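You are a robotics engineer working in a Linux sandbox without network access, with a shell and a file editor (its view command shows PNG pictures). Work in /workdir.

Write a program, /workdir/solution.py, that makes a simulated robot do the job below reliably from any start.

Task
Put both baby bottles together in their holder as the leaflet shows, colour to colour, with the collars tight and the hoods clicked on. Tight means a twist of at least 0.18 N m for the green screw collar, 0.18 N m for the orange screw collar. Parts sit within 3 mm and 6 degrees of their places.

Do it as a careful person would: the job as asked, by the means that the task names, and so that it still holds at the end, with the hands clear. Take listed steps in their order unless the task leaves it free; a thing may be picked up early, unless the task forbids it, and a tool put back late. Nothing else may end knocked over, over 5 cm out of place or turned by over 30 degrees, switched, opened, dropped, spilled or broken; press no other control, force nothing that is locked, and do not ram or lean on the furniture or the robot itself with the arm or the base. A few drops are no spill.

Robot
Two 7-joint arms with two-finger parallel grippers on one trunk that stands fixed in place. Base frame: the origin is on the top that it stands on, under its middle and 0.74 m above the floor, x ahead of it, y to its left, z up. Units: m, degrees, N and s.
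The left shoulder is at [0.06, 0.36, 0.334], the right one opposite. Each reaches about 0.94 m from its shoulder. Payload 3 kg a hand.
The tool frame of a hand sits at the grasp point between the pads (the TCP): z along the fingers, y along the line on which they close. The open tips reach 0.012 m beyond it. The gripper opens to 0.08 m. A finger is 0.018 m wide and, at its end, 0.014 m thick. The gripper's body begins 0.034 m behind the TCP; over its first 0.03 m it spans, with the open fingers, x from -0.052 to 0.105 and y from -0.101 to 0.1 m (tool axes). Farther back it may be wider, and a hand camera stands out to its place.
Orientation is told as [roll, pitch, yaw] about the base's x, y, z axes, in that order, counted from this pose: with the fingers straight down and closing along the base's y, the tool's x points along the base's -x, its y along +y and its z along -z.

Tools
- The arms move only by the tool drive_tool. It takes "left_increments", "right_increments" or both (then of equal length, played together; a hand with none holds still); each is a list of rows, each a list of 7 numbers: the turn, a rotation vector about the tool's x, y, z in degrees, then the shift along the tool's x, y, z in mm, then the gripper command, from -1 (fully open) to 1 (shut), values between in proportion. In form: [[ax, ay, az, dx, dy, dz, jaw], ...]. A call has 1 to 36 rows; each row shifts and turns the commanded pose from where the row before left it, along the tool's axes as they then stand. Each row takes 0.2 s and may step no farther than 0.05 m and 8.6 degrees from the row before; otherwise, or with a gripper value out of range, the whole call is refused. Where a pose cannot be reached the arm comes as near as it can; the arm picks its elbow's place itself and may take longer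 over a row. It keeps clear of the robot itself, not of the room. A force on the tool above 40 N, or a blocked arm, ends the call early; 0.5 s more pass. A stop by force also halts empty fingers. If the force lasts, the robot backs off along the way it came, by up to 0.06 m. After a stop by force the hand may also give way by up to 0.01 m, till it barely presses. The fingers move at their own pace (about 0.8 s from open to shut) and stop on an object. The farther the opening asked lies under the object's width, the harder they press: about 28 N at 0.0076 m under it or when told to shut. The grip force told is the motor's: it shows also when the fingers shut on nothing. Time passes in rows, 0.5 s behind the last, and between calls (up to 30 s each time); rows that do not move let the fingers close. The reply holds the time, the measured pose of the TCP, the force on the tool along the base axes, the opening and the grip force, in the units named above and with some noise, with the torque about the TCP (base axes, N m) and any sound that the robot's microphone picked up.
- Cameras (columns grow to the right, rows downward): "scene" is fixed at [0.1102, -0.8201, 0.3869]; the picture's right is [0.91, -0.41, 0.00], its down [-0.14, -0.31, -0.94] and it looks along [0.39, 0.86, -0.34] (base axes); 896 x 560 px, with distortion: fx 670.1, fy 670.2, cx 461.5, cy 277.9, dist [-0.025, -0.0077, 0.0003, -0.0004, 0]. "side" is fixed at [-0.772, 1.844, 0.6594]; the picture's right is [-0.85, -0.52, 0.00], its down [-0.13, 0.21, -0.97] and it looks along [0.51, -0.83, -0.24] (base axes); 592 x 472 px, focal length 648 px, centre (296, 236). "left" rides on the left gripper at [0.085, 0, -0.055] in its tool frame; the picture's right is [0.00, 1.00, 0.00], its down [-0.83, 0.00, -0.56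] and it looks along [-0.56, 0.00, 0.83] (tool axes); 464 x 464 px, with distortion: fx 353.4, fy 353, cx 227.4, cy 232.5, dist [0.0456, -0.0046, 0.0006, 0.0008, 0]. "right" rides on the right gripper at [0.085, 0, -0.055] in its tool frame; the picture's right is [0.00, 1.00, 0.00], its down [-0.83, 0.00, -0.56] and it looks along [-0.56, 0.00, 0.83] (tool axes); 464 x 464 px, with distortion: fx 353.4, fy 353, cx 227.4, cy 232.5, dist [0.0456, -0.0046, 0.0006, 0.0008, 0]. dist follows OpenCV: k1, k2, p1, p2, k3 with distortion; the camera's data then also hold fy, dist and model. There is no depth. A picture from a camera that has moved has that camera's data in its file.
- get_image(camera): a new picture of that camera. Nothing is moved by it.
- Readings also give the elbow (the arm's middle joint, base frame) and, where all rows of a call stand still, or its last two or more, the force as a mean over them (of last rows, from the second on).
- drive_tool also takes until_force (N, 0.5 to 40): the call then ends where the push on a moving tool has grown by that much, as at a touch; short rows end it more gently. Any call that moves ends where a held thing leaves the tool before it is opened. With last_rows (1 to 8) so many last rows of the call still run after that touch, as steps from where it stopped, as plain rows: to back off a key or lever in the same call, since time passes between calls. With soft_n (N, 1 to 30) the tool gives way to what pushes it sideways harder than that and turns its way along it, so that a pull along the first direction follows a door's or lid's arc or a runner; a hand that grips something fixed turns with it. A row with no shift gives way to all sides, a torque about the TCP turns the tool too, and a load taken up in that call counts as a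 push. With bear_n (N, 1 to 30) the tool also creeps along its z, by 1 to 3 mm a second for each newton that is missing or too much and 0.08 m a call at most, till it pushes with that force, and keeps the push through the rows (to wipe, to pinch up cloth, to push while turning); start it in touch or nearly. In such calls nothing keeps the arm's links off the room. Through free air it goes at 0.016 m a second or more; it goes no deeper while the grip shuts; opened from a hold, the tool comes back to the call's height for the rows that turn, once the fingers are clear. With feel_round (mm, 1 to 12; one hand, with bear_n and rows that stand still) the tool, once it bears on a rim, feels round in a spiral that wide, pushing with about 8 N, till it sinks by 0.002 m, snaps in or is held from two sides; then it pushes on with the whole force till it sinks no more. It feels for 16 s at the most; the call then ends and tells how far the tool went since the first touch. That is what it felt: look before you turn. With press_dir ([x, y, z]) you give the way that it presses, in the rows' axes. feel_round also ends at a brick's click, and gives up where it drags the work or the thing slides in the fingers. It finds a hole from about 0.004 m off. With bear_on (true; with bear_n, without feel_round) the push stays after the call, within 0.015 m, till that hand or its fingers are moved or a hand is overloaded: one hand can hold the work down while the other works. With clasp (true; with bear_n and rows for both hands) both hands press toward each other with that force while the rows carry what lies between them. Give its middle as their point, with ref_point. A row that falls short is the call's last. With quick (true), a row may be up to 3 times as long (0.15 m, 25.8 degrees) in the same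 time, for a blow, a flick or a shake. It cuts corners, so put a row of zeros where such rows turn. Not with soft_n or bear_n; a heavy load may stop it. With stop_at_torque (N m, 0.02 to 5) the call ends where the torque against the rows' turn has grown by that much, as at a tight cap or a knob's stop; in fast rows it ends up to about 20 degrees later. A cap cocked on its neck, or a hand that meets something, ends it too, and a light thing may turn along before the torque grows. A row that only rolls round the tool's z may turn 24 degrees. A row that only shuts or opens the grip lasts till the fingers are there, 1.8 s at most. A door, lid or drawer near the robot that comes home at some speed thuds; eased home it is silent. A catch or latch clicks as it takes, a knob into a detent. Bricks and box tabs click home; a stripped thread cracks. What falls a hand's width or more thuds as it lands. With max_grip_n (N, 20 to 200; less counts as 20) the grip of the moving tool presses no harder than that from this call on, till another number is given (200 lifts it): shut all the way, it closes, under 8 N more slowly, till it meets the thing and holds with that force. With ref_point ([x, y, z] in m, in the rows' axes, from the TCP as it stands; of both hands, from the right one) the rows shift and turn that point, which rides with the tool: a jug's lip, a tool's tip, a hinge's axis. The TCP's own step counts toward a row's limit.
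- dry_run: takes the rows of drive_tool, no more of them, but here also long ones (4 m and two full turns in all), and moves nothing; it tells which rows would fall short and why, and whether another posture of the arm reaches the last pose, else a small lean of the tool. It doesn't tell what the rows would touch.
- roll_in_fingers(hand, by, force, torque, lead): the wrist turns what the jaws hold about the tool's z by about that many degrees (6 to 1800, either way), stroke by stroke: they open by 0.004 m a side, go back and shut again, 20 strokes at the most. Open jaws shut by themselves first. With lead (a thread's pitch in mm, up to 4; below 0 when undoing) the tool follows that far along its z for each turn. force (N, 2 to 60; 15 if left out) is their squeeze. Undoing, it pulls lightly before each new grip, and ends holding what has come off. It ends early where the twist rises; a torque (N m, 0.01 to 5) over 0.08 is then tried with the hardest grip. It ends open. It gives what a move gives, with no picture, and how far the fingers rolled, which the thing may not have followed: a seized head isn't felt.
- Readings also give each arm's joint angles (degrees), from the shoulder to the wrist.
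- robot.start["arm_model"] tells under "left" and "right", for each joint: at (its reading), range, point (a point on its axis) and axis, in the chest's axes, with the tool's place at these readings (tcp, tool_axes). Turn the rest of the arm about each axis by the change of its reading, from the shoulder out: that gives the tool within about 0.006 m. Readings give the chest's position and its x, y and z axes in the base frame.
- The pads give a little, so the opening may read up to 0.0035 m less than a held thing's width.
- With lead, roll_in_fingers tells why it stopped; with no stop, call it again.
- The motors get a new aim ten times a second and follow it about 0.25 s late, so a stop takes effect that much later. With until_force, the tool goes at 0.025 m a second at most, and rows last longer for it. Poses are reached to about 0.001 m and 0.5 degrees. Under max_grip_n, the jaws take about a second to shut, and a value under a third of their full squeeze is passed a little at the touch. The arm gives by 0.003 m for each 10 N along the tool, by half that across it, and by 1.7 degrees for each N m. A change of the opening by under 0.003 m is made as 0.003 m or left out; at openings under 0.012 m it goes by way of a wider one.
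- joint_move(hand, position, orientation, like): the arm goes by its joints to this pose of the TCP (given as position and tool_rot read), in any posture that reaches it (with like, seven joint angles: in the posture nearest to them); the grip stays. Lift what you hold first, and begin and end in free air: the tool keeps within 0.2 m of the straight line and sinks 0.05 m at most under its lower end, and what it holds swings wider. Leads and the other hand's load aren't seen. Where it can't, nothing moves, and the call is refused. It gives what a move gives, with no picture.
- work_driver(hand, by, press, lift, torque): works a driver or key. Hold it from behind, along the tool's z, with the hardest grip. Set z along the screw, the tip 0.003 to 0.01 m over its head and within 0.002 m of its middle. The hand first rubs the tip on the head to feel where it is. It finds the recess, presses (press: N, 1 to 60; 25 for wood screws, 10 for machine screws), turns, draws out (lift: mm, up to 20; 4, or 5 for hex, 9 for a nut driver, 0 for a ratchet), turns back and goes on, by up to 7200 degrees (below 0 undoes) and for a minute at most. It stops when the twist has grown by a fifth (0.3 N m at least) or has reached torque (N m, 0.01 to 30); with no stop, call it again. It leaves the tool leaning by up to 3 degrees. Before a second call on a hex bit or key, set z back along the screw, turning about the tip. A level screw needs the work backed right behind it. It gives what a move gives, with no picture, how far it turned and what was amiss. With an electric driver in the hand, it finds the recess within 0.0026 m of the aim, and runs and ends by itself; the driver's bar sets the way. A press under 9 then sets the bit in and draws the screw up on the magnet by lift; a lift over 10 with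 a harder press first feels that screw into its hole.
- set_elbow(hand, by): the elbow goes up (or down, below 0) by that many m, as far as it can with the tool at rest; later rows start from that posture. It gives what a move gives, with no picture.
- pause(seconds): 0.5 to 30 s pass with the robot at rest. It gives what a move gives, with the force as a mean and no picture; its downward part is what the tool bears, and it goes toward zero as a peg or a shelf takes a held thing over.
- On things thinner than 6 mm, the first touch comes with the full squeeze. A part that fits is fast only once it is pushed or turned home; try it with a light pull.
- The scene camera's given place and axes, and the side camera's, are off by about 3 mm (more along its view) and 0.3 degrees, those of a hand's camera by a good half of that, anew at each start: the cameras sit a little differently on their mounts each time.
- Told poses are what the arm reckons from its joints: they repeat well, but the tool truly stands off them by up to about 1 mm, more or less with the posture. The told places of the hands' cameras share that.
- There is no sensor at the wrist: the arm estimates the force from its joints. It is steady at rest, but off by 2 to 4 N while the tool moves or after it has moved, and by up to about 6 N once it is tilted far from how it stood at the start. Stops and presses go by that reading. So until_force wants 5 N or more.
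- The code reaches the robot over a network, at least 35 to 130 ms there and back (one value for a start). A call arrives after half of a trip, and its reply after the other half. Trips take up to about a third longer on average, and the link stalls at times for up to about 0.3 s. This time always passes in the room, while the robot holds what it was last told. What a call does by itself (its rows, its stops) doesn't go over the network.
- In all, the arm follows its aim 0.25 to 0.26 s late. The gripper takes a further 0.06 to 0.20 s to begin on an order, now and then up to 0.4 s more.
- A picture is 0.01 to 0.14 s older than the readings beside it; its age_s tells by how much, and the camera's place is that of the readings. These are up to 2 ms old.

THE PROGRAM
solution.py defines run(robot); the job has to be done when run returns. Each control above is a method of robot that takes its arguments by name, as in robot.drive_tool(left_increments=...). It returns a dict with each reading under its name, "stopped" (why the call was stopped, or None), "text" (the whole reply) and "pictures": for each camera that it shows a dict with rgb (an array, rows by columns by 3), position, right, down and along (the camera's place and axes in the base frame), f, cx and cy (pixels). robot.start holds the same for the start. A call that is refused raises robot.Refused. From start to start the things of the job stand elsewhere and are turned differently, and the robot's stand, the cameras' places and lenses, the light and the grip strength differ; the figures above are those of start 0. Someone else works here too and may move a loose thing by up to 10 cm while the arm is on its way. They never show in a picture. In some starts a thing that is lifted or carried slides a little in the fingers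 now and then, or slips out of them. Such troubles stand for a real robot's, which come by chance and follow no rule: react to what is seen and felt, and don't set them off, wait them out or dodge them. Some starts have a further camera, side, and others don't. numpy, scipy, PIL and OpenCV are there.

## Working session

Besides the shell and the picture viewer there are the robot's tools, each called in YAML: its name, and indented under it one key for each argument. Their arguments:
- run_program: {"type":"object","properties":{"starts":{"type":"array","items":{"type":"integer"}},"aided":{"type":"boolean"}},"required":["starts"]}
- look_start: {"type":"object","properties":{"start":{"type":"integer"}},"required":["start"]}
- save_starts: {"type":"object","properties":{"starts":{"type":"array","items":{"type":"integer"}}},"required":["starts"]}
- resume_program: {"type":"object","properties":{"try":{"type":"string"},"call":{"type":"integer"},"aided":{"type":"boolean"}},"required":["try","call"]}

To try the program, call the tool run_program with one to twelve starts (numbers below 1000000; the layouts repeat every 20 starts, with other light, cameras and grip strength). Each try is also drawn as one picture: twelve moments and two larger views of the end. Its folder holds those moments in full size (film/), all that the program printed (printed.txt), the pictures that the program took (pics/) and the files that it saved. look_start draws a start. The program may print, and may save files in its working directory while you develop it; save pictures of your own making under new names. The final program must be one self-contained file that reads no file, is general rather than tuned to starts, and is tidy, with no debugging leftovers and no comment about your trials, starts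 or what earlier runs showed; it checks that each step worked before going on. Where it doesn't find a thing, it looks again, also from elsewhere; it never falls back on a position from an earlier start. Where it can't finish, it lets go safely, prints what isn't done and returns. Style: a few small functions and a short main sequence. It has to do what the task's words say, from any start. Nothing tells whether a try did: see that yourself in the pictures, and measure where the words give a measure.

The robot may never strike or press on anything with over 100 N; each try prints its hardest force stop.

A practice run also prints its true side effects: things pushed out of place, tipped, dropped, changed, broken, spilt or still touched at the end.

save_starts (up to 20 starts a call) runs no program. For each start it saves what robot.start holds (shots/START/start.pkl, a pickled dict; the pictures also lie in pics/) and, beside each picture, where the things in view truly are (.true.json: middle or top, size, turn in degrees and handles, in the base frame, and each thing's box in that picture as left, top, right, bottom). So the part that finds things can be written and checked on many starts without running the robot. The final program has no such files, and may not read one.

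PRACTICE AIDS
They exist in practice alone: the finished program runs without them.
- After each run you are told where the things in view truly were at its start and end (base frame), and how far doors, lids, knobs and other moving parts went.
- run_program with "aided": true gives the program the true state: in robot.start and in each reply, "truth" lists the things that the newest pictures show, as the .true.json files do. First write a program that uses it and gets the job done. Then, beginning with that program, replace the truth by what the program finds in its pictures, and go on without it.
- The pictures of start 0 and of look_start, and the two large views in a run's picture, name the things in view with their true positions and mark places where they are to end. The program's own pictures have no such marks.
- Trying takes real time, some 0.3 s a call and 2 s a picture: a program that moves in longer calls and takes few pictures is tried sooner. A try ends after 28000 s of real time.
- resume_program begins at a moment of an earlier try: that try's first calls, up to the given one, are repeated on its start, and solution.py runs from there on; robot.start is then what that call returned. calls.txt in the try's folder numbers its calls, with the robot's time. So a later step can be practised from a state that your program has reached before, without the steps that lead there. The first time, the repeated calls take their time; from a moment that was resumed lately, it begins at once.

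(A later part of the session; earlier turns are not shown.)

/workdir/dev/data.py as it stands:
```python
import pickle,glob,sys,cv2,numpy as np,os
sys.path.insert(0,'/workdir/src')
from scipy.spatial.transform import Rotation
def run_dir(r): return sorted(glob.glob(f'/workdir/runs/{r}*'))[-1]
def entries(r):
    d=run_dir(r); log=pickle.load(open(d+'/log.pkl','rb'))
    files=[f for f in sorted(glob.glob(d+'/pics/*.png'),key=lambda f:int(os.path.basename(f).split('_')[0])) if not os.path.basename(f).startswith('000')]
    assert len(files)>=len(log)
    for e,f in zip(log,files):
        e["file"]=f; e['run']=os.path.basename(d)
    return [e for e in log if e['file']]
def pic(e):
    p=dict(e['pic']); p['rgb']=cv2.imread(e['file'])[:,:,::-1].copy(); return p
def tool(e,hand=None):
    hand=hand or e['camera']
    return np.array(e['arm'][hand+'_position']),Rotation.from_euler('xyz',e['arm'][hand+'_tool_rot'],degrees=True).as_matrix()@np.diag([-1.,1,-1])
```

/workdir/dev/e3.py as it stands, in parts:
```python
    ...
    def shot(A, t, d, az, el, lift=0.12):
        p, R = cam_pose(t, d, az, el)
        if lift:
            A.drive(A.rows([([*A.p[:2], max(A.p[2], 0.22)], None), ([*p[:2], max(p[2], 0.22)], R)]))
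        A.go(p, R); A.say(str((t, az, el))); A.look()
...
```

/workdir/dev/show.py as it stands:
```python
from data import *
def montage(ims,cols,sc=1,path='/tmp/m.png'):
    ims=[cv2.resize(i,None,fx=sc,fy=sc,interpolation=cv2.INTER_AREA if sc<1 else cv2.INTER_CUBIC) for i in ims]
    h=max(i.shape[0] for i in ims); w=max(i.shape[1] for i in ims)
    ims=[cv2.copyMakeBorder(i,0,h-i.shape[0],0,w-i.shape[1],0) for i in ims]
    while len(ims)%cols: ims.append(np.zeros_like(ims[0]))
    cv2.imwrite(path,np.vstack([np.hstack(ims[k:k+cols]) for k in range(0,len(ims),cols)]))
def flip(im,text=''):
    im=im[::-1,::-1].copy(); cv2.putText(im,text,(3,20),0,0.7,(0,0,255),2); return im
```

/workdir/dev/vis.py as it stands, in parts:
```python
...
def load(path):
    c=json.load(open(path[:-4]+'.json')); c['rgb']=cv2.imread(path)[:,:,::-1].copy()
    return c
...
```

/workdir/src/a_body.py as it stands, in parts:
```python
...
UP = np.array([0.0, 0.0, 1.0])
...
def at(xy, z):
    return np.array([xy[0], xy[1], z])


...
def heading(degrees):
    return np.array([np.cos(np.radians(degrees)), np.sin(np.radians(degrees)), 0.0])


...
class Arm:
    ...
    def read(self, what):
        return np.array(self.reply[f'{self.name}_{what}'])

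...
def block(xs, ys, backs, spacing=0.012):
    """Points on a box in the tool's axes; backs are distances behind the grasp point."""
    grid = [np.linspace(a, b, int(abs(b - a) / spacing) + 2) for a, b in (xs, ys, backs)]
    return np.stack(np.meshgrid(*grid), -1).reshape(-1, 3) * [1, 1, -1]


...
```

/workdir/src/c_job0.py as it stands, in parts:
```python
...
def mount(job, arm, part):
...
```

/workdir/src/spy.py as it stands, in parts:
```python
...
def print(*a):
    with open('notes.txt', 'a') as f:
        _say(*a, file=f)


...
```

```bash
cd /workdir; cat > src/b_sight.py <<'E'


# ---------------------------------------------------------------- shapes in pictures

class Solid:
    """Something turned about its z axis; each profile is a closed run of radius and height in mm."""

    def __init__(self, *profiles, shown=None):
        profiles = [np.array(profile, float) for profile in profiles]
        section = np.zeros((1000, 200), np.uint8)
        for profile in profiles:
            cv2.fillPoly(section, [np.int32(np.vstack([profile[::-1] * [-1, 1], profile]) * 4 + [0, 40])], 1)
        self.section = cv2.erode(section, np.ones((5, 5))).astype(bool)
        self.profiles = [profile / 1000 for profile in profiles[-(shown or 0):]]

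    def hidden(self, points, eye):
        rays = eye - points
        rays /= np.linalg.norm(rays, axis=1, keepdims=True)
        along = points[:, None] + rays[:, None] * np.geomspace(0.001, 0.14, 90)[:, None]
        across = np.minimum(np.hypot(along[..., 0], along[..., 1]) * 4000, 199).astype(int)
        return self.section[np.clip(along[..., 2] * 4000 + 40, 0, 999).astype(int), across].any(axis=1)

    def features(self, eye):
        """What shows from the eye: points on edges, the edges' directions there, and points on faces."""
        edges, faces = [], []
        towards, away = np.arctan2(eye[1], eye[0]), np.hypot(eye[0], eye[1])
        for profile in self.profiles:
            runs = np.roll(profile, -1, 0) - profile
            lengths = np.hypot(*runs.T)
            runs /= lengths[:, None]
            facing = lambda k, turns: runs[k, 1] * (away * np.cos(turns) - profile[k, 0]) > runs[k, 0] * (eye[2] - profile[k, 1])
            for k, (radius, height) in enumerate(profile):
                turns = np.linspace(-np.pi, np.pi, int(radius * 2500), endpoint=False)
                before, after = facing(k - 1, turns), facing(k, turns)
                turns = towards + turns[before | after if runs[k - 1] @ runs[k] < 0.8 else before != after]
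                edges.append((around(radius, turns, height), around(1, turns + np.pi / 2, 0)))
                radii, heights = (profile[k] + runs[k] * np.arange(0.0012, lengths[k], 0.0025)[:, None]).T
                turns = np.linspace(-np.pi, np.pi, 12, endpoint=False)
                faces += [around(r, towards + turns[facing(k, turns)], h) for r, h in zip(radii[::2], heights[::2])]
                if radius and runs[k, 1] > 0:
                    graze = (radius + runs[k, 0] * (eye[2] - height) / runs[k, 1]) / away
                    for turn in towards + np.arccos([graze] * 2) * [1, -1] if abs(graze) < 1 else []:
                        edges.append((around(radii, turn, heights), around(runs[k, 0], turn + 0 * radii, runs[k, 1])))
        points, directions = map(np.vstack, zip(*edges))
        shown, faces = ~self.hidden(points, eye), np.vstack(faces)
        return points[shown], directions[shown], faces[~self.hidden(faces, eye)]


def around(radius, turn, height):
    return np.stack(np.broadcast_arrays(radius * np.cos(turn), radius * np.sin(turn), height), -1)


def frame_of(axis):
    """The least turn that takes the vertical to this axis."""
    return Rotation.align_vectors([axis], [UP])[0].as_matrix()


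def sample(image, pixels):
    return cv2.remap(image, np.atleast_3d(pixels).astype(np.float32), None, cv2.INTER_LINEAR)


class Picture:
    def __init__(self, shot, mount=np.zeros(6), white=np.ones(3)):
        self.lens = np.array([[shot['f'], 0, shot['cx']], [0, shot.get('fy', shot['f']), shot['cy']], [0, 0, 1]])
        self.told = np.array(shot['position']), np.array([shot['right'], shot['down'], shot['along']])
        self.correct(mount)
        size = shot['rgb'].shape[1::-1]
        maps = cv2.initUndistortRectifyMap(self.lens, np.array(shot.get('dist', np.zeros(5))), None, self.lens, size, cv2.CV_32FC1)
        rgb = cv2.remap(shot['rgb'], *maps, cv2.INTER_CUBIC, borderMode=cv2.BORDER_REPLICATE).astype(np.float32)
        self.rgb = cv2.GaussianBlur(rgb, (0, 0), 1.0) / np.float32(white)
        self.free = np.ones(size[::-1], np.float32)
        tones = np.log(self.rgb + 30) @ np.float32([[0.5, 0.5, 0.5], [1.2, -1.2, 0], [0.6, 0.6, -1.2]]).T
        slopes = cv2.Scharr(tones, -1, 1, 0) / 32 + 1j * cv2.Scharr(tones, -1, 0, 1) / 32
        strength = cv2.dilate((np.abs(slopes) ** 2).sum(axis=2), np.ones((5, 5)))
        edges = (slopes ** 2).sum(axis=2) / (strength + max(2 * np.median(strength), FAINT_EDGE ** 2))
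        self.edges = np.dstack([edges.real, edges.imag]).astype(np.float32)
        self.soft_edges = cv2.GaussianBlur(self.edges, (0, 0), 1.5)

    def correct(self, mount):
        """Shifts and turns the camera from where it is told to be, in its own axes."""
        place, axes = self.told
        self.place = place + mount[:3] @ axes
        self.matrix = self.lens @ Rotation.from_rotvec(mount[3:]).as_matrix() @ axes

    def pixels(self, points):
        seen = (points - self.place) @ self.matrix.T
        return seen[..., :2] / np.maximum(seen[..., 2:], 0.01)

    def spots(self, pixels, z):
        rays = np.insert(np.array(pixels, float), 2, 1, axis=-1) @ np.linalg.inv(self.matrix).T
        return self.place + rays * (z - self.place[2]) / rays[..., 2:]

    def cover(self, points):
        cv2.fillConvexPoly(self.free, cv2.convexHull(np.int32(self.pixels(points))), 0)

    def shows(self, points):
        return sample(self.free, self.pixels(points)[None])[0] > 0.99 if len(points) else np.zeros(0, bool)

    def outline(self, solid, foot, axis):
        """The solid's free edge points about its foot, their slants in the picture, and its free faces."""
        frame = frame_of(axis)
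        points, directions, faces = (part @ frame.T for part in solid.features((self.place - foot) @ frame))
        run = (self.pixels(foot + points + directions * 1e-4) - self.pixels(foot + points)) @ [1, 1j]
        slant = -(run / np.abs(run)) ** 2
        free = self.shows(foot + points)
        return points[free], np.stack([slant.real, slant.imag], -1)[free], faces[self.shows(foot + faces)], free.mean()

    def match(self, points, slants, soft=False):
        """How well each set of points lies on edges of those slants, up to 1."""
        return np.einsum('ijk,jk->i', sample(self.soft_edges if soft else self.edges, self.pixels(points)), slants) / len(slants)


FAINT_EDGE = 0.012
Sighting = namedtuple('Sighting', 'foot axis score colour')
SCATTER = np.vstack([np.zeros(5), np.random.default_rng(0).normal(size=(400, 5))])


def fit(picture, solid, foot, spread, tilt=0.0, axis=UP, pull=0.0):
    """The pose near the given one in which the solid's edges lie best on the picture's."""
    spread = np.array([*spread, *np.radians([tilt, tilt])])
    tips, best, score = frame_of(axis)[:, :2].T, np.zeros(5), 0.0
    pose = lambda: (foot + best[:3], Rotation.from_rotvec(best[3:] @ tips).apply(axis))
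    for stage, scales in enumerate(([1, 1, 0.5], [0.4, 0.25, 0.15], [0.1, 0.05])):
        points, slants, faces, share = picture.outline(solid, *pose())
        if share < 0.4:
            return Sighting(foot, axis, 0.0, np.ones(3))
        start, place = best, pose()[0]
        for scale in scales:
            tries = best + SCATTER * spread * scale
            moved = place + (tries - start)[:, None, :3] + points
            if tilt:
                moved = moved + np.cross(((tries - start)[:, 3:] @ tips)[:, None], points)
            scores = picture.match(moved, slants, soft=stage == 0)
            k = np.argmax(scores - pull * ((tries / (spread + 1e-9)) ** 2).sum(axis=1))
            best, score = tries[k], float(scores[k])
    colours = sample(picture.rgb, picture.pixels(place + faces)[None])[0] if len(faces) else np.ones((1, 3))
    return Sighting(*pose(), score, np.median(colours, axis=0))
E
cat > dev/lab.py <<'E'
from show import *
import time
exec(open('/workdir/src/a_body.py').read()+open('/workdir/src/b_sight.py').read())
PROFILES={
 'bottle':[(0,0),(26,0),(26,88),(18,102),(18,116),(16,116),(15,102),(22,88),(22,3),(0,3)],
 'tube':[(0,0),(4,0),(4,68.5),(15.7,82.5),(15.7,88.5),(19,88.5),(19,90.5),(6.75,90.5),(6.75,103),(5.5,104),(0,104)],
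 'ring':[(7.5,0),(19,0),(19,4.5),(7.5,4.5)],
 'teat':[(0,0),(19,0),(19,2),(13.5,2),(13.5,16),(11,22),(5,28),(5.5,33),(4,36.5),(0,38)],
 'collar':[(21,0),(26,0),(26,15),(24,15),(22.5,25),(14.2,25),(14.2,23),(21,22)],
 'hood':[(0,0),(27,0),(27,24),(24,37),(16.5,49),(0,49)],
 'cup':[(0,9),(0,8),(31,8),(31,38),(28,38),(28,9)],
}
HEIGHT={k:max(h for r,h in p)/1000 for k,p in PROFILES.items()}
SOLIDS={k:Solid(p) for k,p in PROFILES.items()}
def tfoot(e,part):
    t=e['truth'][part]; return at(t['centre'],t['centre'][2]-HEIGHT[part[1]]/2)
def tcup(e,colour):
    h=e['truth']['holder']; return at(np.array(h['centre'])+heading(h['yaw'])*(0.055 if colour=='orange' else -0.055),0)
def fingers(P,e):
    p,A=tool(e); half=e['arm'][e['camera']+'_width']/2
    for s in (1,-1):
        P.cover(p+(np.vstack([block((-0.01,0.01),(half-0.001,half+0.016),(-0.013,0.0),1),block((-0.012,0.012),(half-0.001,half+0.03),(0.01,0.034),1)])*[1,s,1])@A.T)
def draw(P,solid,s,sc=1,im=None,col=(255,0,255)):
    if im is None:
        im=np.clip(P.rgb*(0.8+0.2*P.free[...,None]),0,255).astype(np.uint8)[:,:,::-1].copy(); im=cv2.resize(im,None,fx=sc,fy=sc,interpolation=cv2.INTER_CUBIC)
    pts=P.outline(solid,s.foot,s.axis)[0]
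    for u in (P.pixels(s.foot+pts)+0.5)*sc-0.5: cv2.circle(im,tuple(np.int32(u*16)),12,col,-1,cv2.LINE_AA,4)
    return im
RUNS=[os.path.basename(d) for d in sorted(glob.glob('/workdir/runs/022*'))]
E
cat > /tmp/a.py <<'E'
import sys; sys.path.insert(0,'/workdir/dev')
from lab import *
ims=[]
for e in entries('022_start7'):
    if e['label'] and e['label'][0]=='low':
        part=e['label'][1]; t0=time.time(); P=Picture(pic(e)); fingers(P,e); t1=time.time()
        s=fit(P,SOLIDS[part[1]],tfoot(e,part),(0.003,0.003,0))
        print(part,np.round((s.foot-tfoot(e,part))@tool(e)[1]*1000,1),round(s.score,2),s.colour.round(),round(t1-t0,2),round(time.time()-t1,2))
        ims.append(flip(draw(P,SOLIDS[part[1]],s,2))[40:500,230:690])
montage(ims,4)
E
python3 /tmp/a.py
```

```text
('green', 'bottle') [-0.4 -0.7  0. ] 0.33 [ 78. 117.  76.] 0.05 0.04
('orange', 'bottle') [ 2.9 -0.9  0. ] 0.41 [149. 100.  61.] 0.04 0.04
('green', 'tube') [ 3.5 -0.1  0. ] 0.29 [41. 66. 76.] 0.03 0.03
('orange', 'tube') [ 2.9 -0.7 -0. ] 0.38 [ 71. 115. 151.] 0.03 0.03
('green', 'ring') [ 2.6 -0.1  0. ] 0.58 [80. 74. 58.] 0.03 0.01
('orange', 'ring') [ 3.3  0.2 -0. ] 0.4 [245. 242. 230.] 0.03 0.01
('green', 'teat') [ 1.3 -0.7  0.8] 0.6 [137. 108.  59.] 0.03 0.02
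('orange', 'teat') [2.1 0.6 1.2] 0.42 [200. 168. 101.] 0.03 0.02
('green', 'collar') [ 0.4 -0.7  0.3] 0.45 [ 87. 155.  94.] 0.03 0.03
('orange', 'collar') [1.1 0.2 0.6] 0.5 [211. 112.  49.] 0.03 0.03
('green', 'hood') [ 1.3 -0.6  0.8] 0.44 [116. 155. 109.] 0.03 0.02
('orange', 'hood') [1.  0.3 0.6] 0.65 [164. 135.  83.] 0.03 0.02
```

View /tmp/m.png

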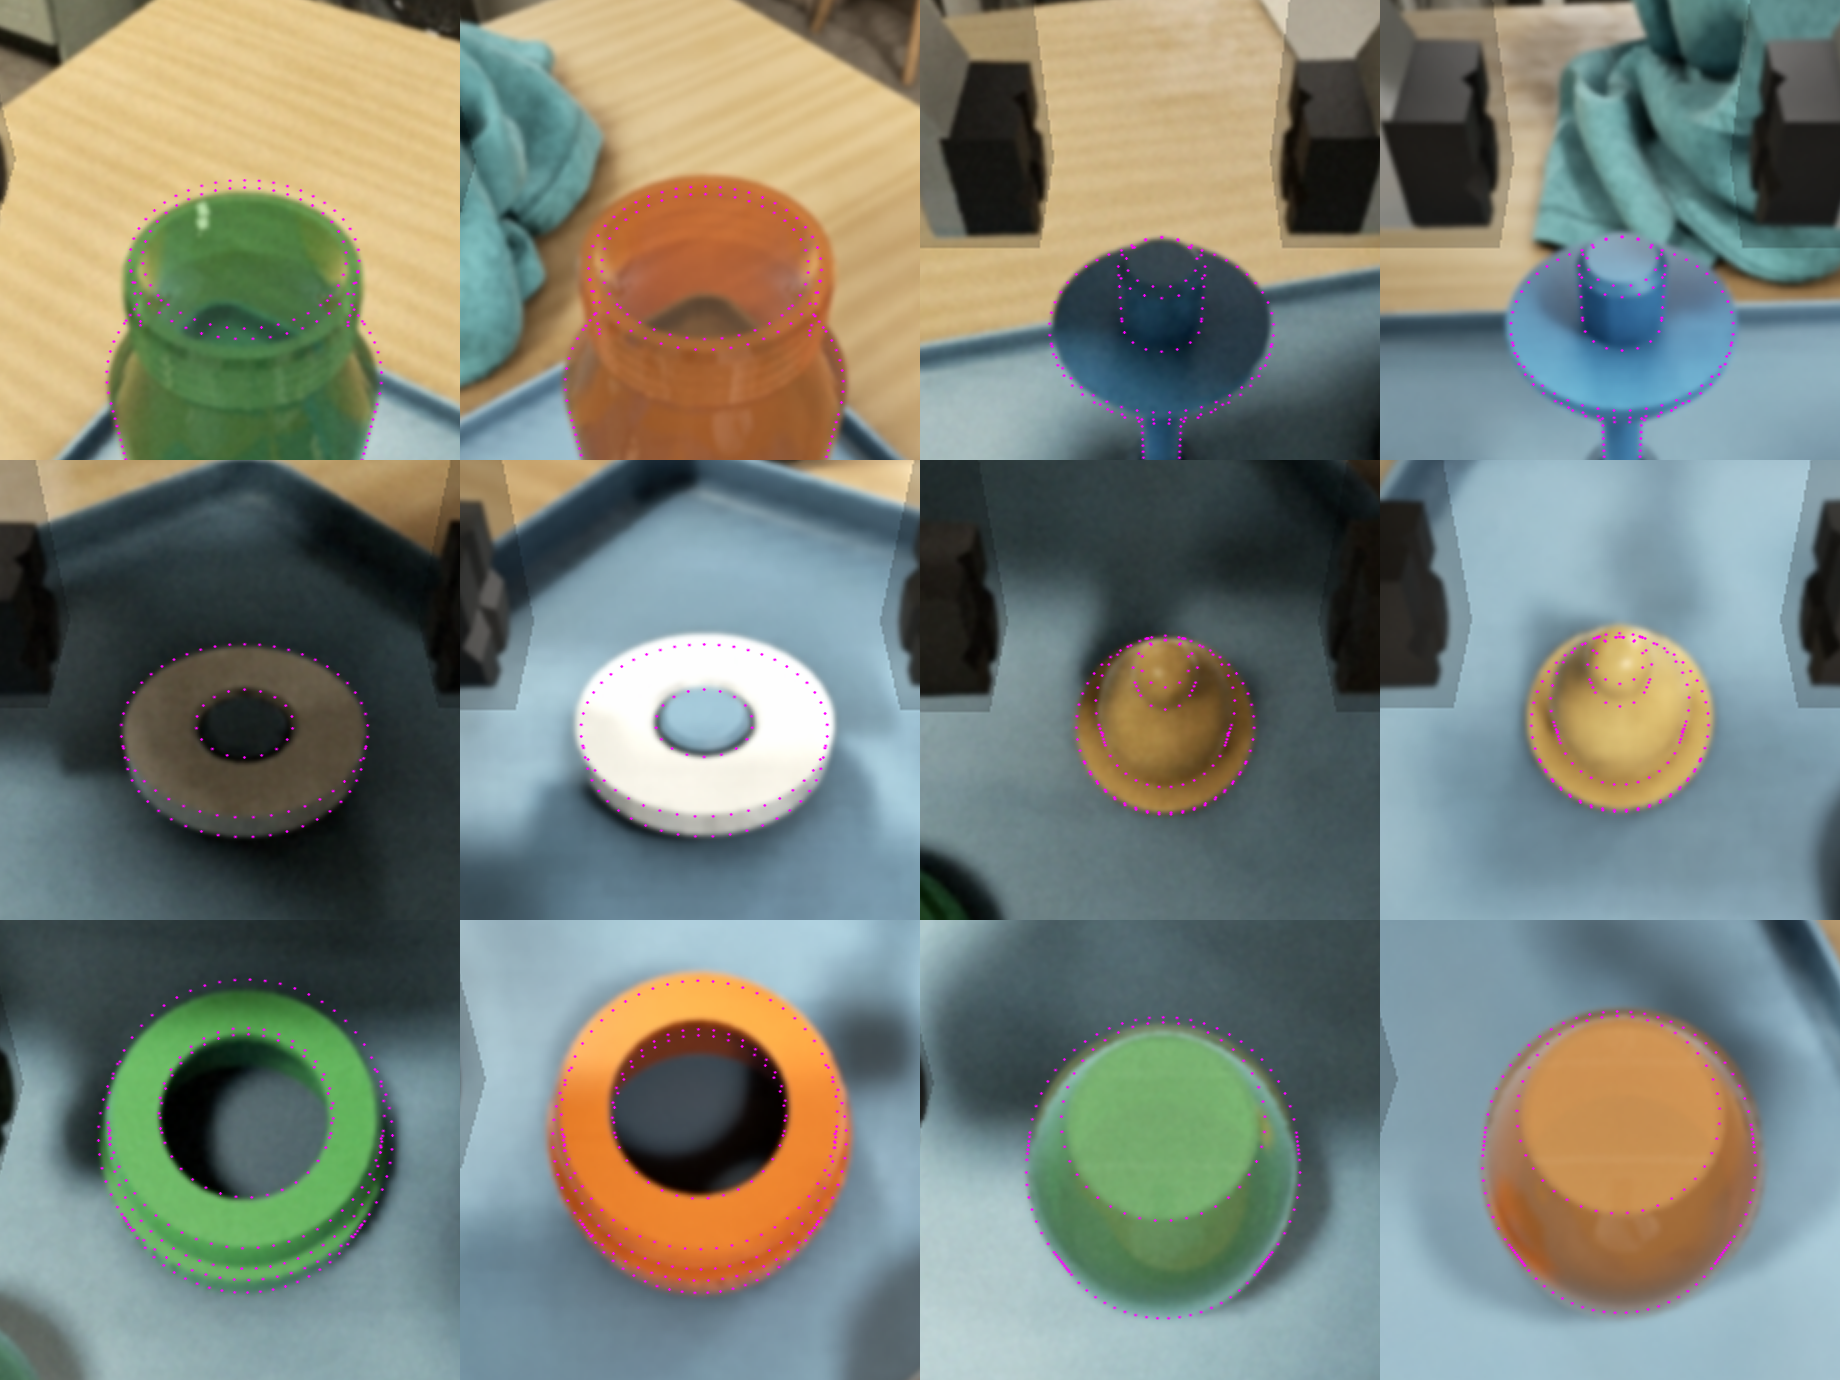

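```bash
cd /workdir; python3 - <<'E'
s=open('src/b_sight.py').read()
s=s.replace("tones = np.log(self.rgb + 30) @","tones = self.rgb @")
s=s.replace("edges = (slopes ** 2).sum(axis=2) / (strength + max(2 * np.median(strength), FAINT_EDGE ** 2))",
"faint = np.maximum(2 * np.median(strength), (FAINT_EDGE * (self.rgb.mean(axis=2) + 30)) ** 2)\n        edges = (slopes ** 2).sum(axis=2) / (strength + faint)")
s=s.replace("mount=np.zeros(6)","mount=np.zeros(7)")
s=s.replace("self.matrix = self.lens @ Rotation.from_rotvec(mount[3:]).as_matrix() @ axes","self.matrix = self.lens * [1, 1, 1 + mount[6]] @ Rotation.from_rotvec(mount[3:6]).as_matrix() @ axes")
s=s.replace("self.matrix = self.lens * [1, 1, 1 + mount[6]] @","self.matrix = (self.lens * [1 + mount[6], 1 + mount[6], 1]) @")
open('src/b_sight.py','w').write(s)
E
cat > dev/cal0.py <<'E'
import sys; sys.path.insert(0,'/workdir/dev')
from lab import *
REF={'bottle':0.1,'tube':0.09,'ring':0.003,'teat':0.004,'collar':0.022,'hood':0.035,'cup':0.038}
out={}
for r in RUNS:
    E=entries(r)
    for cam in ('left','right'):
        items=[]
        for e in E:
            if e['camera']!=cam or not e['label']: continue
            tag=e['label'][0]; todo=[]
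            if tag in('calib','middle'): todo=[('cup',tcup(e,c)) for c in('green','orange')]
            if tag=='tray': todo=[(k,tfoot(e,('green' if cam=='left' else 'orange',k))) for k in('ring','collar','teat','tube')]
            if tag in('hover','low') and e['label'][1][1] in('ring','collar','tube','teat'): todo=[(e['label'][1][1],tfoot(e,e['label'][1]))]
            if todo:
                P=Picture(pic(e)); fingers(P,e); items+=[(P,k,f,tag) for k,f in todo]
        m=np.zeros(7)
        for it in range(2):
            obs=[]
            for P,k,f,tag in items:
                P.correct(m); a=unit=(f+UP*REF[k]-P.place); 
                s=fit(P,SOLIDS[k],f,(0.002,0.002,0.002) if it==0 else (0.001,0.001,0.001))
                if s.score>0.3: obs.append((P,f+UP*REF[k],P.pixels(s.foot+UP*REF[k]),np.linalg.norm(a),s.score))
            def res(m):
                o=[]
                for P,p,u,d,_ in obs:
                    P.correct(m); o+=list((P.pixels(p)-u)*d/353/0.0005)
                return np.r_[o,m/[.002,.002,.003,.004,.004,.004,.01]]
            R=least_squares(res,m,x_scale=0.001,loss='soft_l1'); m=R.x
        print(r,cam,len(obs),len(items),np.round(m[:3]*1000,1),np.round(np.degrees(m[3:6]),2),round(m[6]*100,2),'rms mm',round(0.5*R.fun[:-7].std(),2),'score',round(np.mean([o[4] for o in obs]),2),flush=True)
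        out[r,cam]=m
pickle.dump(out,open('/workdir/dev/mounts.pkl','wb'))
E
python3 dev/cal0.py
```

```text
022_start0 left 20 20 [-0.8  0.   0.6] [ 0.    0.03 -0.13] -0.04 rms mm 0.71 score 0.6
022_start0 right 20 20 [0.4 0.7 4.8] [-0.16  0.   -0.13] -0.4 rms mm 0.64 score 0.6
022_start10 left 20 20 [-0.8  1.5  1.3] [-0.16 -0.09 -0.05] 0.22 rms mm 0.42 score 0.61
022_start10 right 20 20 [-1.7 -1.2  4. ] [ 0.15 -0.18 -0.11] -0.18 rms mm 0.82 score 0.6
022_start11 left 20 20 [0.7 0.6 2.3] [-0.09 -0.05  0.17] -0.18 rms mm 0.59 score 0.63
022_start11 right 20 20 [1.2 0.2 4.2] [ 0.15 -0.05  0.28] -0.01 rms mm 0.48 score 0.63
022_start12 left 20 20 [-1.1  0.5  0.9] [-0.12 -0.15  0.11] 0.49 rms mm 0.51 score 0.6
022_start12 right 20 20 [-1.5  0.4  0.9] [ 0.07  0.   -0.22] 0.1 rms mm 0.68 score 0.62
022_start2 left 20 20 [-1.1  1.2  4. ] [-0.15  0.01  0.01] 0.11 rms mm 0.51 score 0.61
022_start2 right 20 20 [1.1 1.8 0.9] [-0.28 -0.    0.08] -0.34 rms mm 0.63 score 0.61
022_start4 left 22 22 [-0.7  3.6  3.3] [-0.15  0.05 -0.06] -0.03 rms mm 0.47 score 0.62
022_start4 right 22 22 [-0.1 -0.9 -0.9] [-0.08 -0.11 -0.02] 0.18 rms mm 0.58 score 0.63
022_start6 left 20 20 [0.4 0.4 0.3] [-0.07 -0.11 -0.28] -0.49 rms mm 0.46 score 0.6
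022_start6 right 21 22 [ 0.4 -0.6  0.4] [ 0.06 -0.41  0.04] 0.18 rms mm 0.54 score 0.6
022_start7 left 20 20 [0.1 1.6 0.8] [-0.03 -0.13 -0.16] -0.36 rms mm 0.46 score 0.61
022_start7 right 20 20 [-0.1  2.   3.7] [ 0.02  0.   -0.03] 0.7 rms mm 0.68 score 0.65
022_start8 left 24 24 [-1.7  1.4  3.1] [-0.19 -0.21  0.1 ] -0.19 rms mm 0.42 score 0.6
022_start8 right 20 20 [-0.  -0.9  3.5] [ 0.04 -0.08  0.07] 0.34 rms mm 0.5 score 0.6
022_start9 left 20 20 [-0.4  0.7  2.6] [-0.16  0.08 -0.06] -0.15 rms mm 0.45 score 0.62
022_start9 right 20 20 [-1.6  1.1 -3.1] [ 0.1  -0.25 -0.02] 0.18 rms mm 0.64 score 0.6
```

```bash
cd /workdir; cat > dev/shape0.py <<'E'
import sys; sys.path.insert(0,'/workdir/dev')
from lab import *
M=pickle.load(open('/workdir/dev/mounts.pkl','rb'))
TPL={
 'bottle':(lambda a,b,c,d,e,f,g,h:[(0,0),(a-g,0),(a,g),(a,b),(c,d),(e,d+h),(e,116),(f,116),(f,102),(21,86),(21,3),(0,3)],[26,88,18,102,19,16.5,1,2]),
 'tube':(lambda a,b,c,d,e,f,g,h:[(0,0),(a,0),(a,68.5),(15.7,82.5),(15.7,c),(b,c),(b,d),(e,d),(e,f),(g,h),(0,h)],[4,19,88.5,90.5,6.75,102.5,5.5,104]),
 'ring':(lambda a,b,c,d:[(a,c),(b,c),(b,d),(a,d)],[7.5,19,0,4.5]),
 'teat':(lambda a,b,c,d,e,f,g,h,i,j,k:[(0,0),(a,0),(a,b),(c,b),(k,9),(d,16),(e,22),(f,g),(h,33),(i,36.5),(0,j)],[19,2,13.5,13.3,10.5,5,28,5.5,4,38,13.5]),
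 'collar':(lambda a,b,c,d,e,f,g,h:[(21,h),(a,h),(a,b),(c,b),(d,e),(f,e),(f,g),(21,g-1)],[26,15,24,22.5,25,14.2,23,0]),
 'hood':(lambda a,b,c,d,e,f,g:[(0,0),(g,0),(a,b),(c,d),(e,f),(0,f)],[27,24,24,37,16.5,49,27]),
 'cup':(lambda a,b,c,d,e:[(0,e),(0,7),(a,7),(a,d),(a,b),(c,b),(c,e)],[31,38,28,8,9]),
}
for k in sys.argv[1:]:
    items=[]
    for r in RUNS:
        for e in entries(r):
            if not e['label'] or e['camera']=='scene': continue
            tag=e['label'][0]; f=None
            if k=='cup' and (tag=='calib' and e['call']%4<2 or tag=='peek' and e['label'][1][1]=='bottle'): f=tcup(e,e['label'][1][0] if tag=='peek' else 'green')
            elif tag in('low','lifted') and e['label'][1][1]==k and not (tag=='lifted' and k=='teat') or (tag=='hover' and e['label'][1][1]==k and r[-1] in '0246'): f=tfoot(e,e['label'][1])
            if f is not None:
                P=Picture(pic(e),M[r,e['camera']]); fingers(P,e); items.append([P,f,f,tag])
    make,v=TPL[k]; v=np.array(v,float); v0=v.copy()
    def total(v):
        S=Solid(make(*v)); o=[]
        for P,f0,f,_ in items:
            p,s,_,_=P.outline(S,f,UP); o.append(P.match((f+p)[None],s)[0])
        return np.mean(o)-0.001*((v-v0)**2).sum()
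    for step in (0.8,0.5,0.3,0.2):
        S=Solid(make(*v))
        for it in items: it[2]=fit(it[0],S,it[1],(0.0012,0.0012,0.0006),pull=0.004).foot
        best=total(v)
        for i in range(len(v)):
            for d in (step,-step):
                w=v.copy(); w[i]+=d; t=total(w)
                if t>best: best,v=t,w; break
        d=np.array([it[2]-it[1] for it in items])*1000
        print(k,len(items),round(best,3),v.round(1),d.mean(0).round(2),d.std(0).round(2),flush=True)
    print(k,[(round(float(a),1),round(float(b),1)) for a,b in make(*v)])
    S=Solid(make(*v)); ims=[]
    for it in items[:2]+items[-6:-4]+items[14:16]:
        im=draw(it[0],S,Sighting(it[2],UP,0,0),3); u=np.int32(it[0].pixels(it[2]+UP*HEIGHT[k]*0.75)*3); u=np.clip(u,300,464*3-300)
        ims.append(flip(im[u[1]-300:u[1]+300,u[0]-300:u[0]+300]))
    montage(ims,3,1,f'/tmp/shape_{k}.png')
E
export OMP_NUM_THREADS=1; (python3 dev/shape0.py bottle ring teat > /tmp/s1.txt &  python3 dev/shape0.py tube collar hood cup > /tmp/s2.txt; wait); cat /tmp/s1.txt /tmp/s2.txt
```

```text
bottle 52 0.583 [ 26.   88.   18.8 102.8  19.   16.5   1.    2.8] [ 1.2   0.27 -0.89] [0.77 0.84 0.87]
bottle 52 0.584 [ 26.   88.   18.8 102.8  19.   16.5   1.5   3.3] [ 1.25  0.29 -0.93] [0.8  0.87 0.82]
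bottle 52 0.597 [ 26.   88.   18.8 102.8  19.   16.8   1.5   3.3] [ 1.24  0.29 -0.99] [0.77 0.84 0.74]
bottle 52 0.606 [ 26.   87.8  19.  102.6  19.   16.8   1.5   3.3] [ 1.3   0.31 -1.1 ] [0.75 0.87 0.8 ]
bottle [(0.0, 0.0), (24.5, 0.0), (26.0, 1.5), (26.0, 87.8), (19.0, 102.6), (19.0, 105.9), (19.0, 116.0), (16.8, 116.0), (16.8, 102.0), (21.0, 86.0), (21.0, 3.0), (0.0, 3.0)]
ring 52 0.701 [ 8.3 19.   0.   4.5] [ 0.03 -0.14 -0.21] [0.65 0.43 0.82]
ring 52 0.704 [ 8.3 19.   0.   4.5] [ 0.01 -0.14 -0.15] [0.63 0.43 0.77]
ring 52 0.704 [ 8.3 19.   0.   4.5] [ 0.01 -0.14 -0.15] [0.63 0.43 0.77]
ring 52 0.704 [ 8.3 19.   0.   4.5] [ 0.01 -0.14 -0.15] [0.63 0.43 0.77]
ring [(8.3, 0.0), (19.0, 0.0), (19.0, 4.5), (8.3, 4.5)]
teat 38 0.645 [19.   2.  13.5 13.3  9.7  5.8 28.8  5.5  3.2 38.  13.5] [ 0.19  0.06 -0.2 ] [0.4  0.6  0.39]
teat 38 0.66 [19.   2.  13.5 12.8  9.2  6.3 28.3  5.5  3.2 38.  13.5] [ 0.19  0.11 -0.13] [0.39 0.88 0.4 ]
teat 38 0.675 [19.   2.  13.5 12.8  9.2  6.3 28.3  5.5  3.2 38.  13.8] [0.11 0.1  0.32] [0.36 0.97 0.43]
teat 38 0.68 [19.   1.8 13.5 12.8  9.2  6.5 28.3  5.5  3.4 38.  13.8] [0.15 0.11 0.2 ] [0.39 1.01 0.46]
teat [(0.0, 0.0), (19.0, 0.0), (19.0, 1.8), (13.5, 1.8), (13.8, 9.0), (12.8, 16.0), (9.2, 22.0), (6.5, 28.3), (5.5, 33.0), (3.4, 36.5), (0.0, 38.0)]
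tube 52 0.442 [  4.   19.   88.5  90.5   6.8 101.7   5.5 104. ] [ 0.34  0.   -0.65] [0.64 0.37 0.54]
tube 52 0.444 [  4.   19.   88.5  90.5   6.8 102.2   5.5 103.5] [ 0.31 -0.   -0.56] [0.62 0.37 0.49]
tube 52 0.463 [  3.7  19.   88.2  90.5   7.  102.2   5.2 103.5] [ 0.21 -0.01 -0.44] [0.58 0.37 0.52]
tube 52 0.47 [  3.7  19.   88.2  90.5   7.  102.2   5.2 103.5] [ 0.28 -0.01 -0.43] [0.57 0.36 0.48]
tube [(0.0, 0.0), (3.7, 0.0), (3.7, 68.5), (15.7, 82.5), (15.7, 88.2), (19.0, 88.2), (19.0, 90.5), (7.0, 90.5), (7.0, 102.2), (5.2, 103.5), (0.0, 103.5)]
collar 54 0.601 [26.  15.  24.  21.7 25.  14.2 23.   0. ] [ 0.54 -0.05 -1.39] [0.37 0.47 0.65]
collar 54 0.672 [26.  15.  23.5 21.7 25.  14.2 23.   0. ] [ 0.35 -0.04 -1.  ] [0.37 0.37 0.71]
collar 54 0.682 [26.  15.  23.5 22.  24.7 14.2 23.   0.3] [ 0.28 -0.08 -0.9 ] [0.38 0.34 0.75]
collar 54 0.701 [26.  14.8 23.5 22.  24.7 14.2 22.8  0.1] [ 0.36 -0.09 -1.06] [0.4  0.37 0.8 ]
collar [(21.0, 0.1), (26.0, 0.1), (26.0, 14.8), (23.5, 14.8), (22.0, 24.7), (14.2, 24.7), (14.2, 22.8), (21.0, 21.8)]
hood 49 0.646 [27.  24.  24.  37.  15.7 48.2 27. ] [ 0.3   0.07 -1.04] [0.6  0.38 0.83]
hood 49 0.697 [27.  23.5 24.  36.5 15.7 48.2 27. ] [ 0.17  0.09 -1.01] [0.59 0.36 0.68]
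hood 49 0.704 [27.  23.2 24.  36.5 15.7 48.2 27. ] [ 0.15  0.09 -0.82] [0.58 0.36 0.68]
hood 49 0.704 [27.  23.2 24.  36.5 15.7 48.2 27. ] [ 0.15  0.08 -0.81] [0.58 0.36 0.69]
hood [(0.0, 0.0), (27.0, 0.0), (27.0, 23.2), (24.0, 36.5), (15.7, 48.2), (0.0, 48.2)]
cup 50 0.518 [31.  38.8 28.   8.   8.2] [-0.03  0.18  0.72] [0.88 0.9  0.62]
cup 50 0.542 [31.  39.3 28.   8.   7.7] [-0.04  0.2   0.85] [0.87 0.8  0.58]
cup 50 0.567 [31.3 39.3 28.3  8.   7.4] [-0.11  0.22  0.86] [0.94 0.71 0.57]
cup 50 0.583 [31.3 39.5 28.3  8.2  7.2] [-0.08  0.23  0.36] [0.92 0.73 0.44]
cup [(0.0, 7.2), (0.0, 7.0), (31.3, 7.0), (31.3, 8.2), (31.3, 39.5), (28.3, 39.5), (28.3, 7.2)]
```

```bash
cd /workdir; python3 - <<'E'
import cv2,numpy as np
ims=[cv2.imread(f'/tmp/shape_{k}.png') for k in ('bottle','cup','teat')]
cv2.imwrite('/tmp/m.png',np.vstack([i[:600] if n!=1 else i[600:] for n,i in enumerate(ims)]))
E
```

```text
(no output)
```

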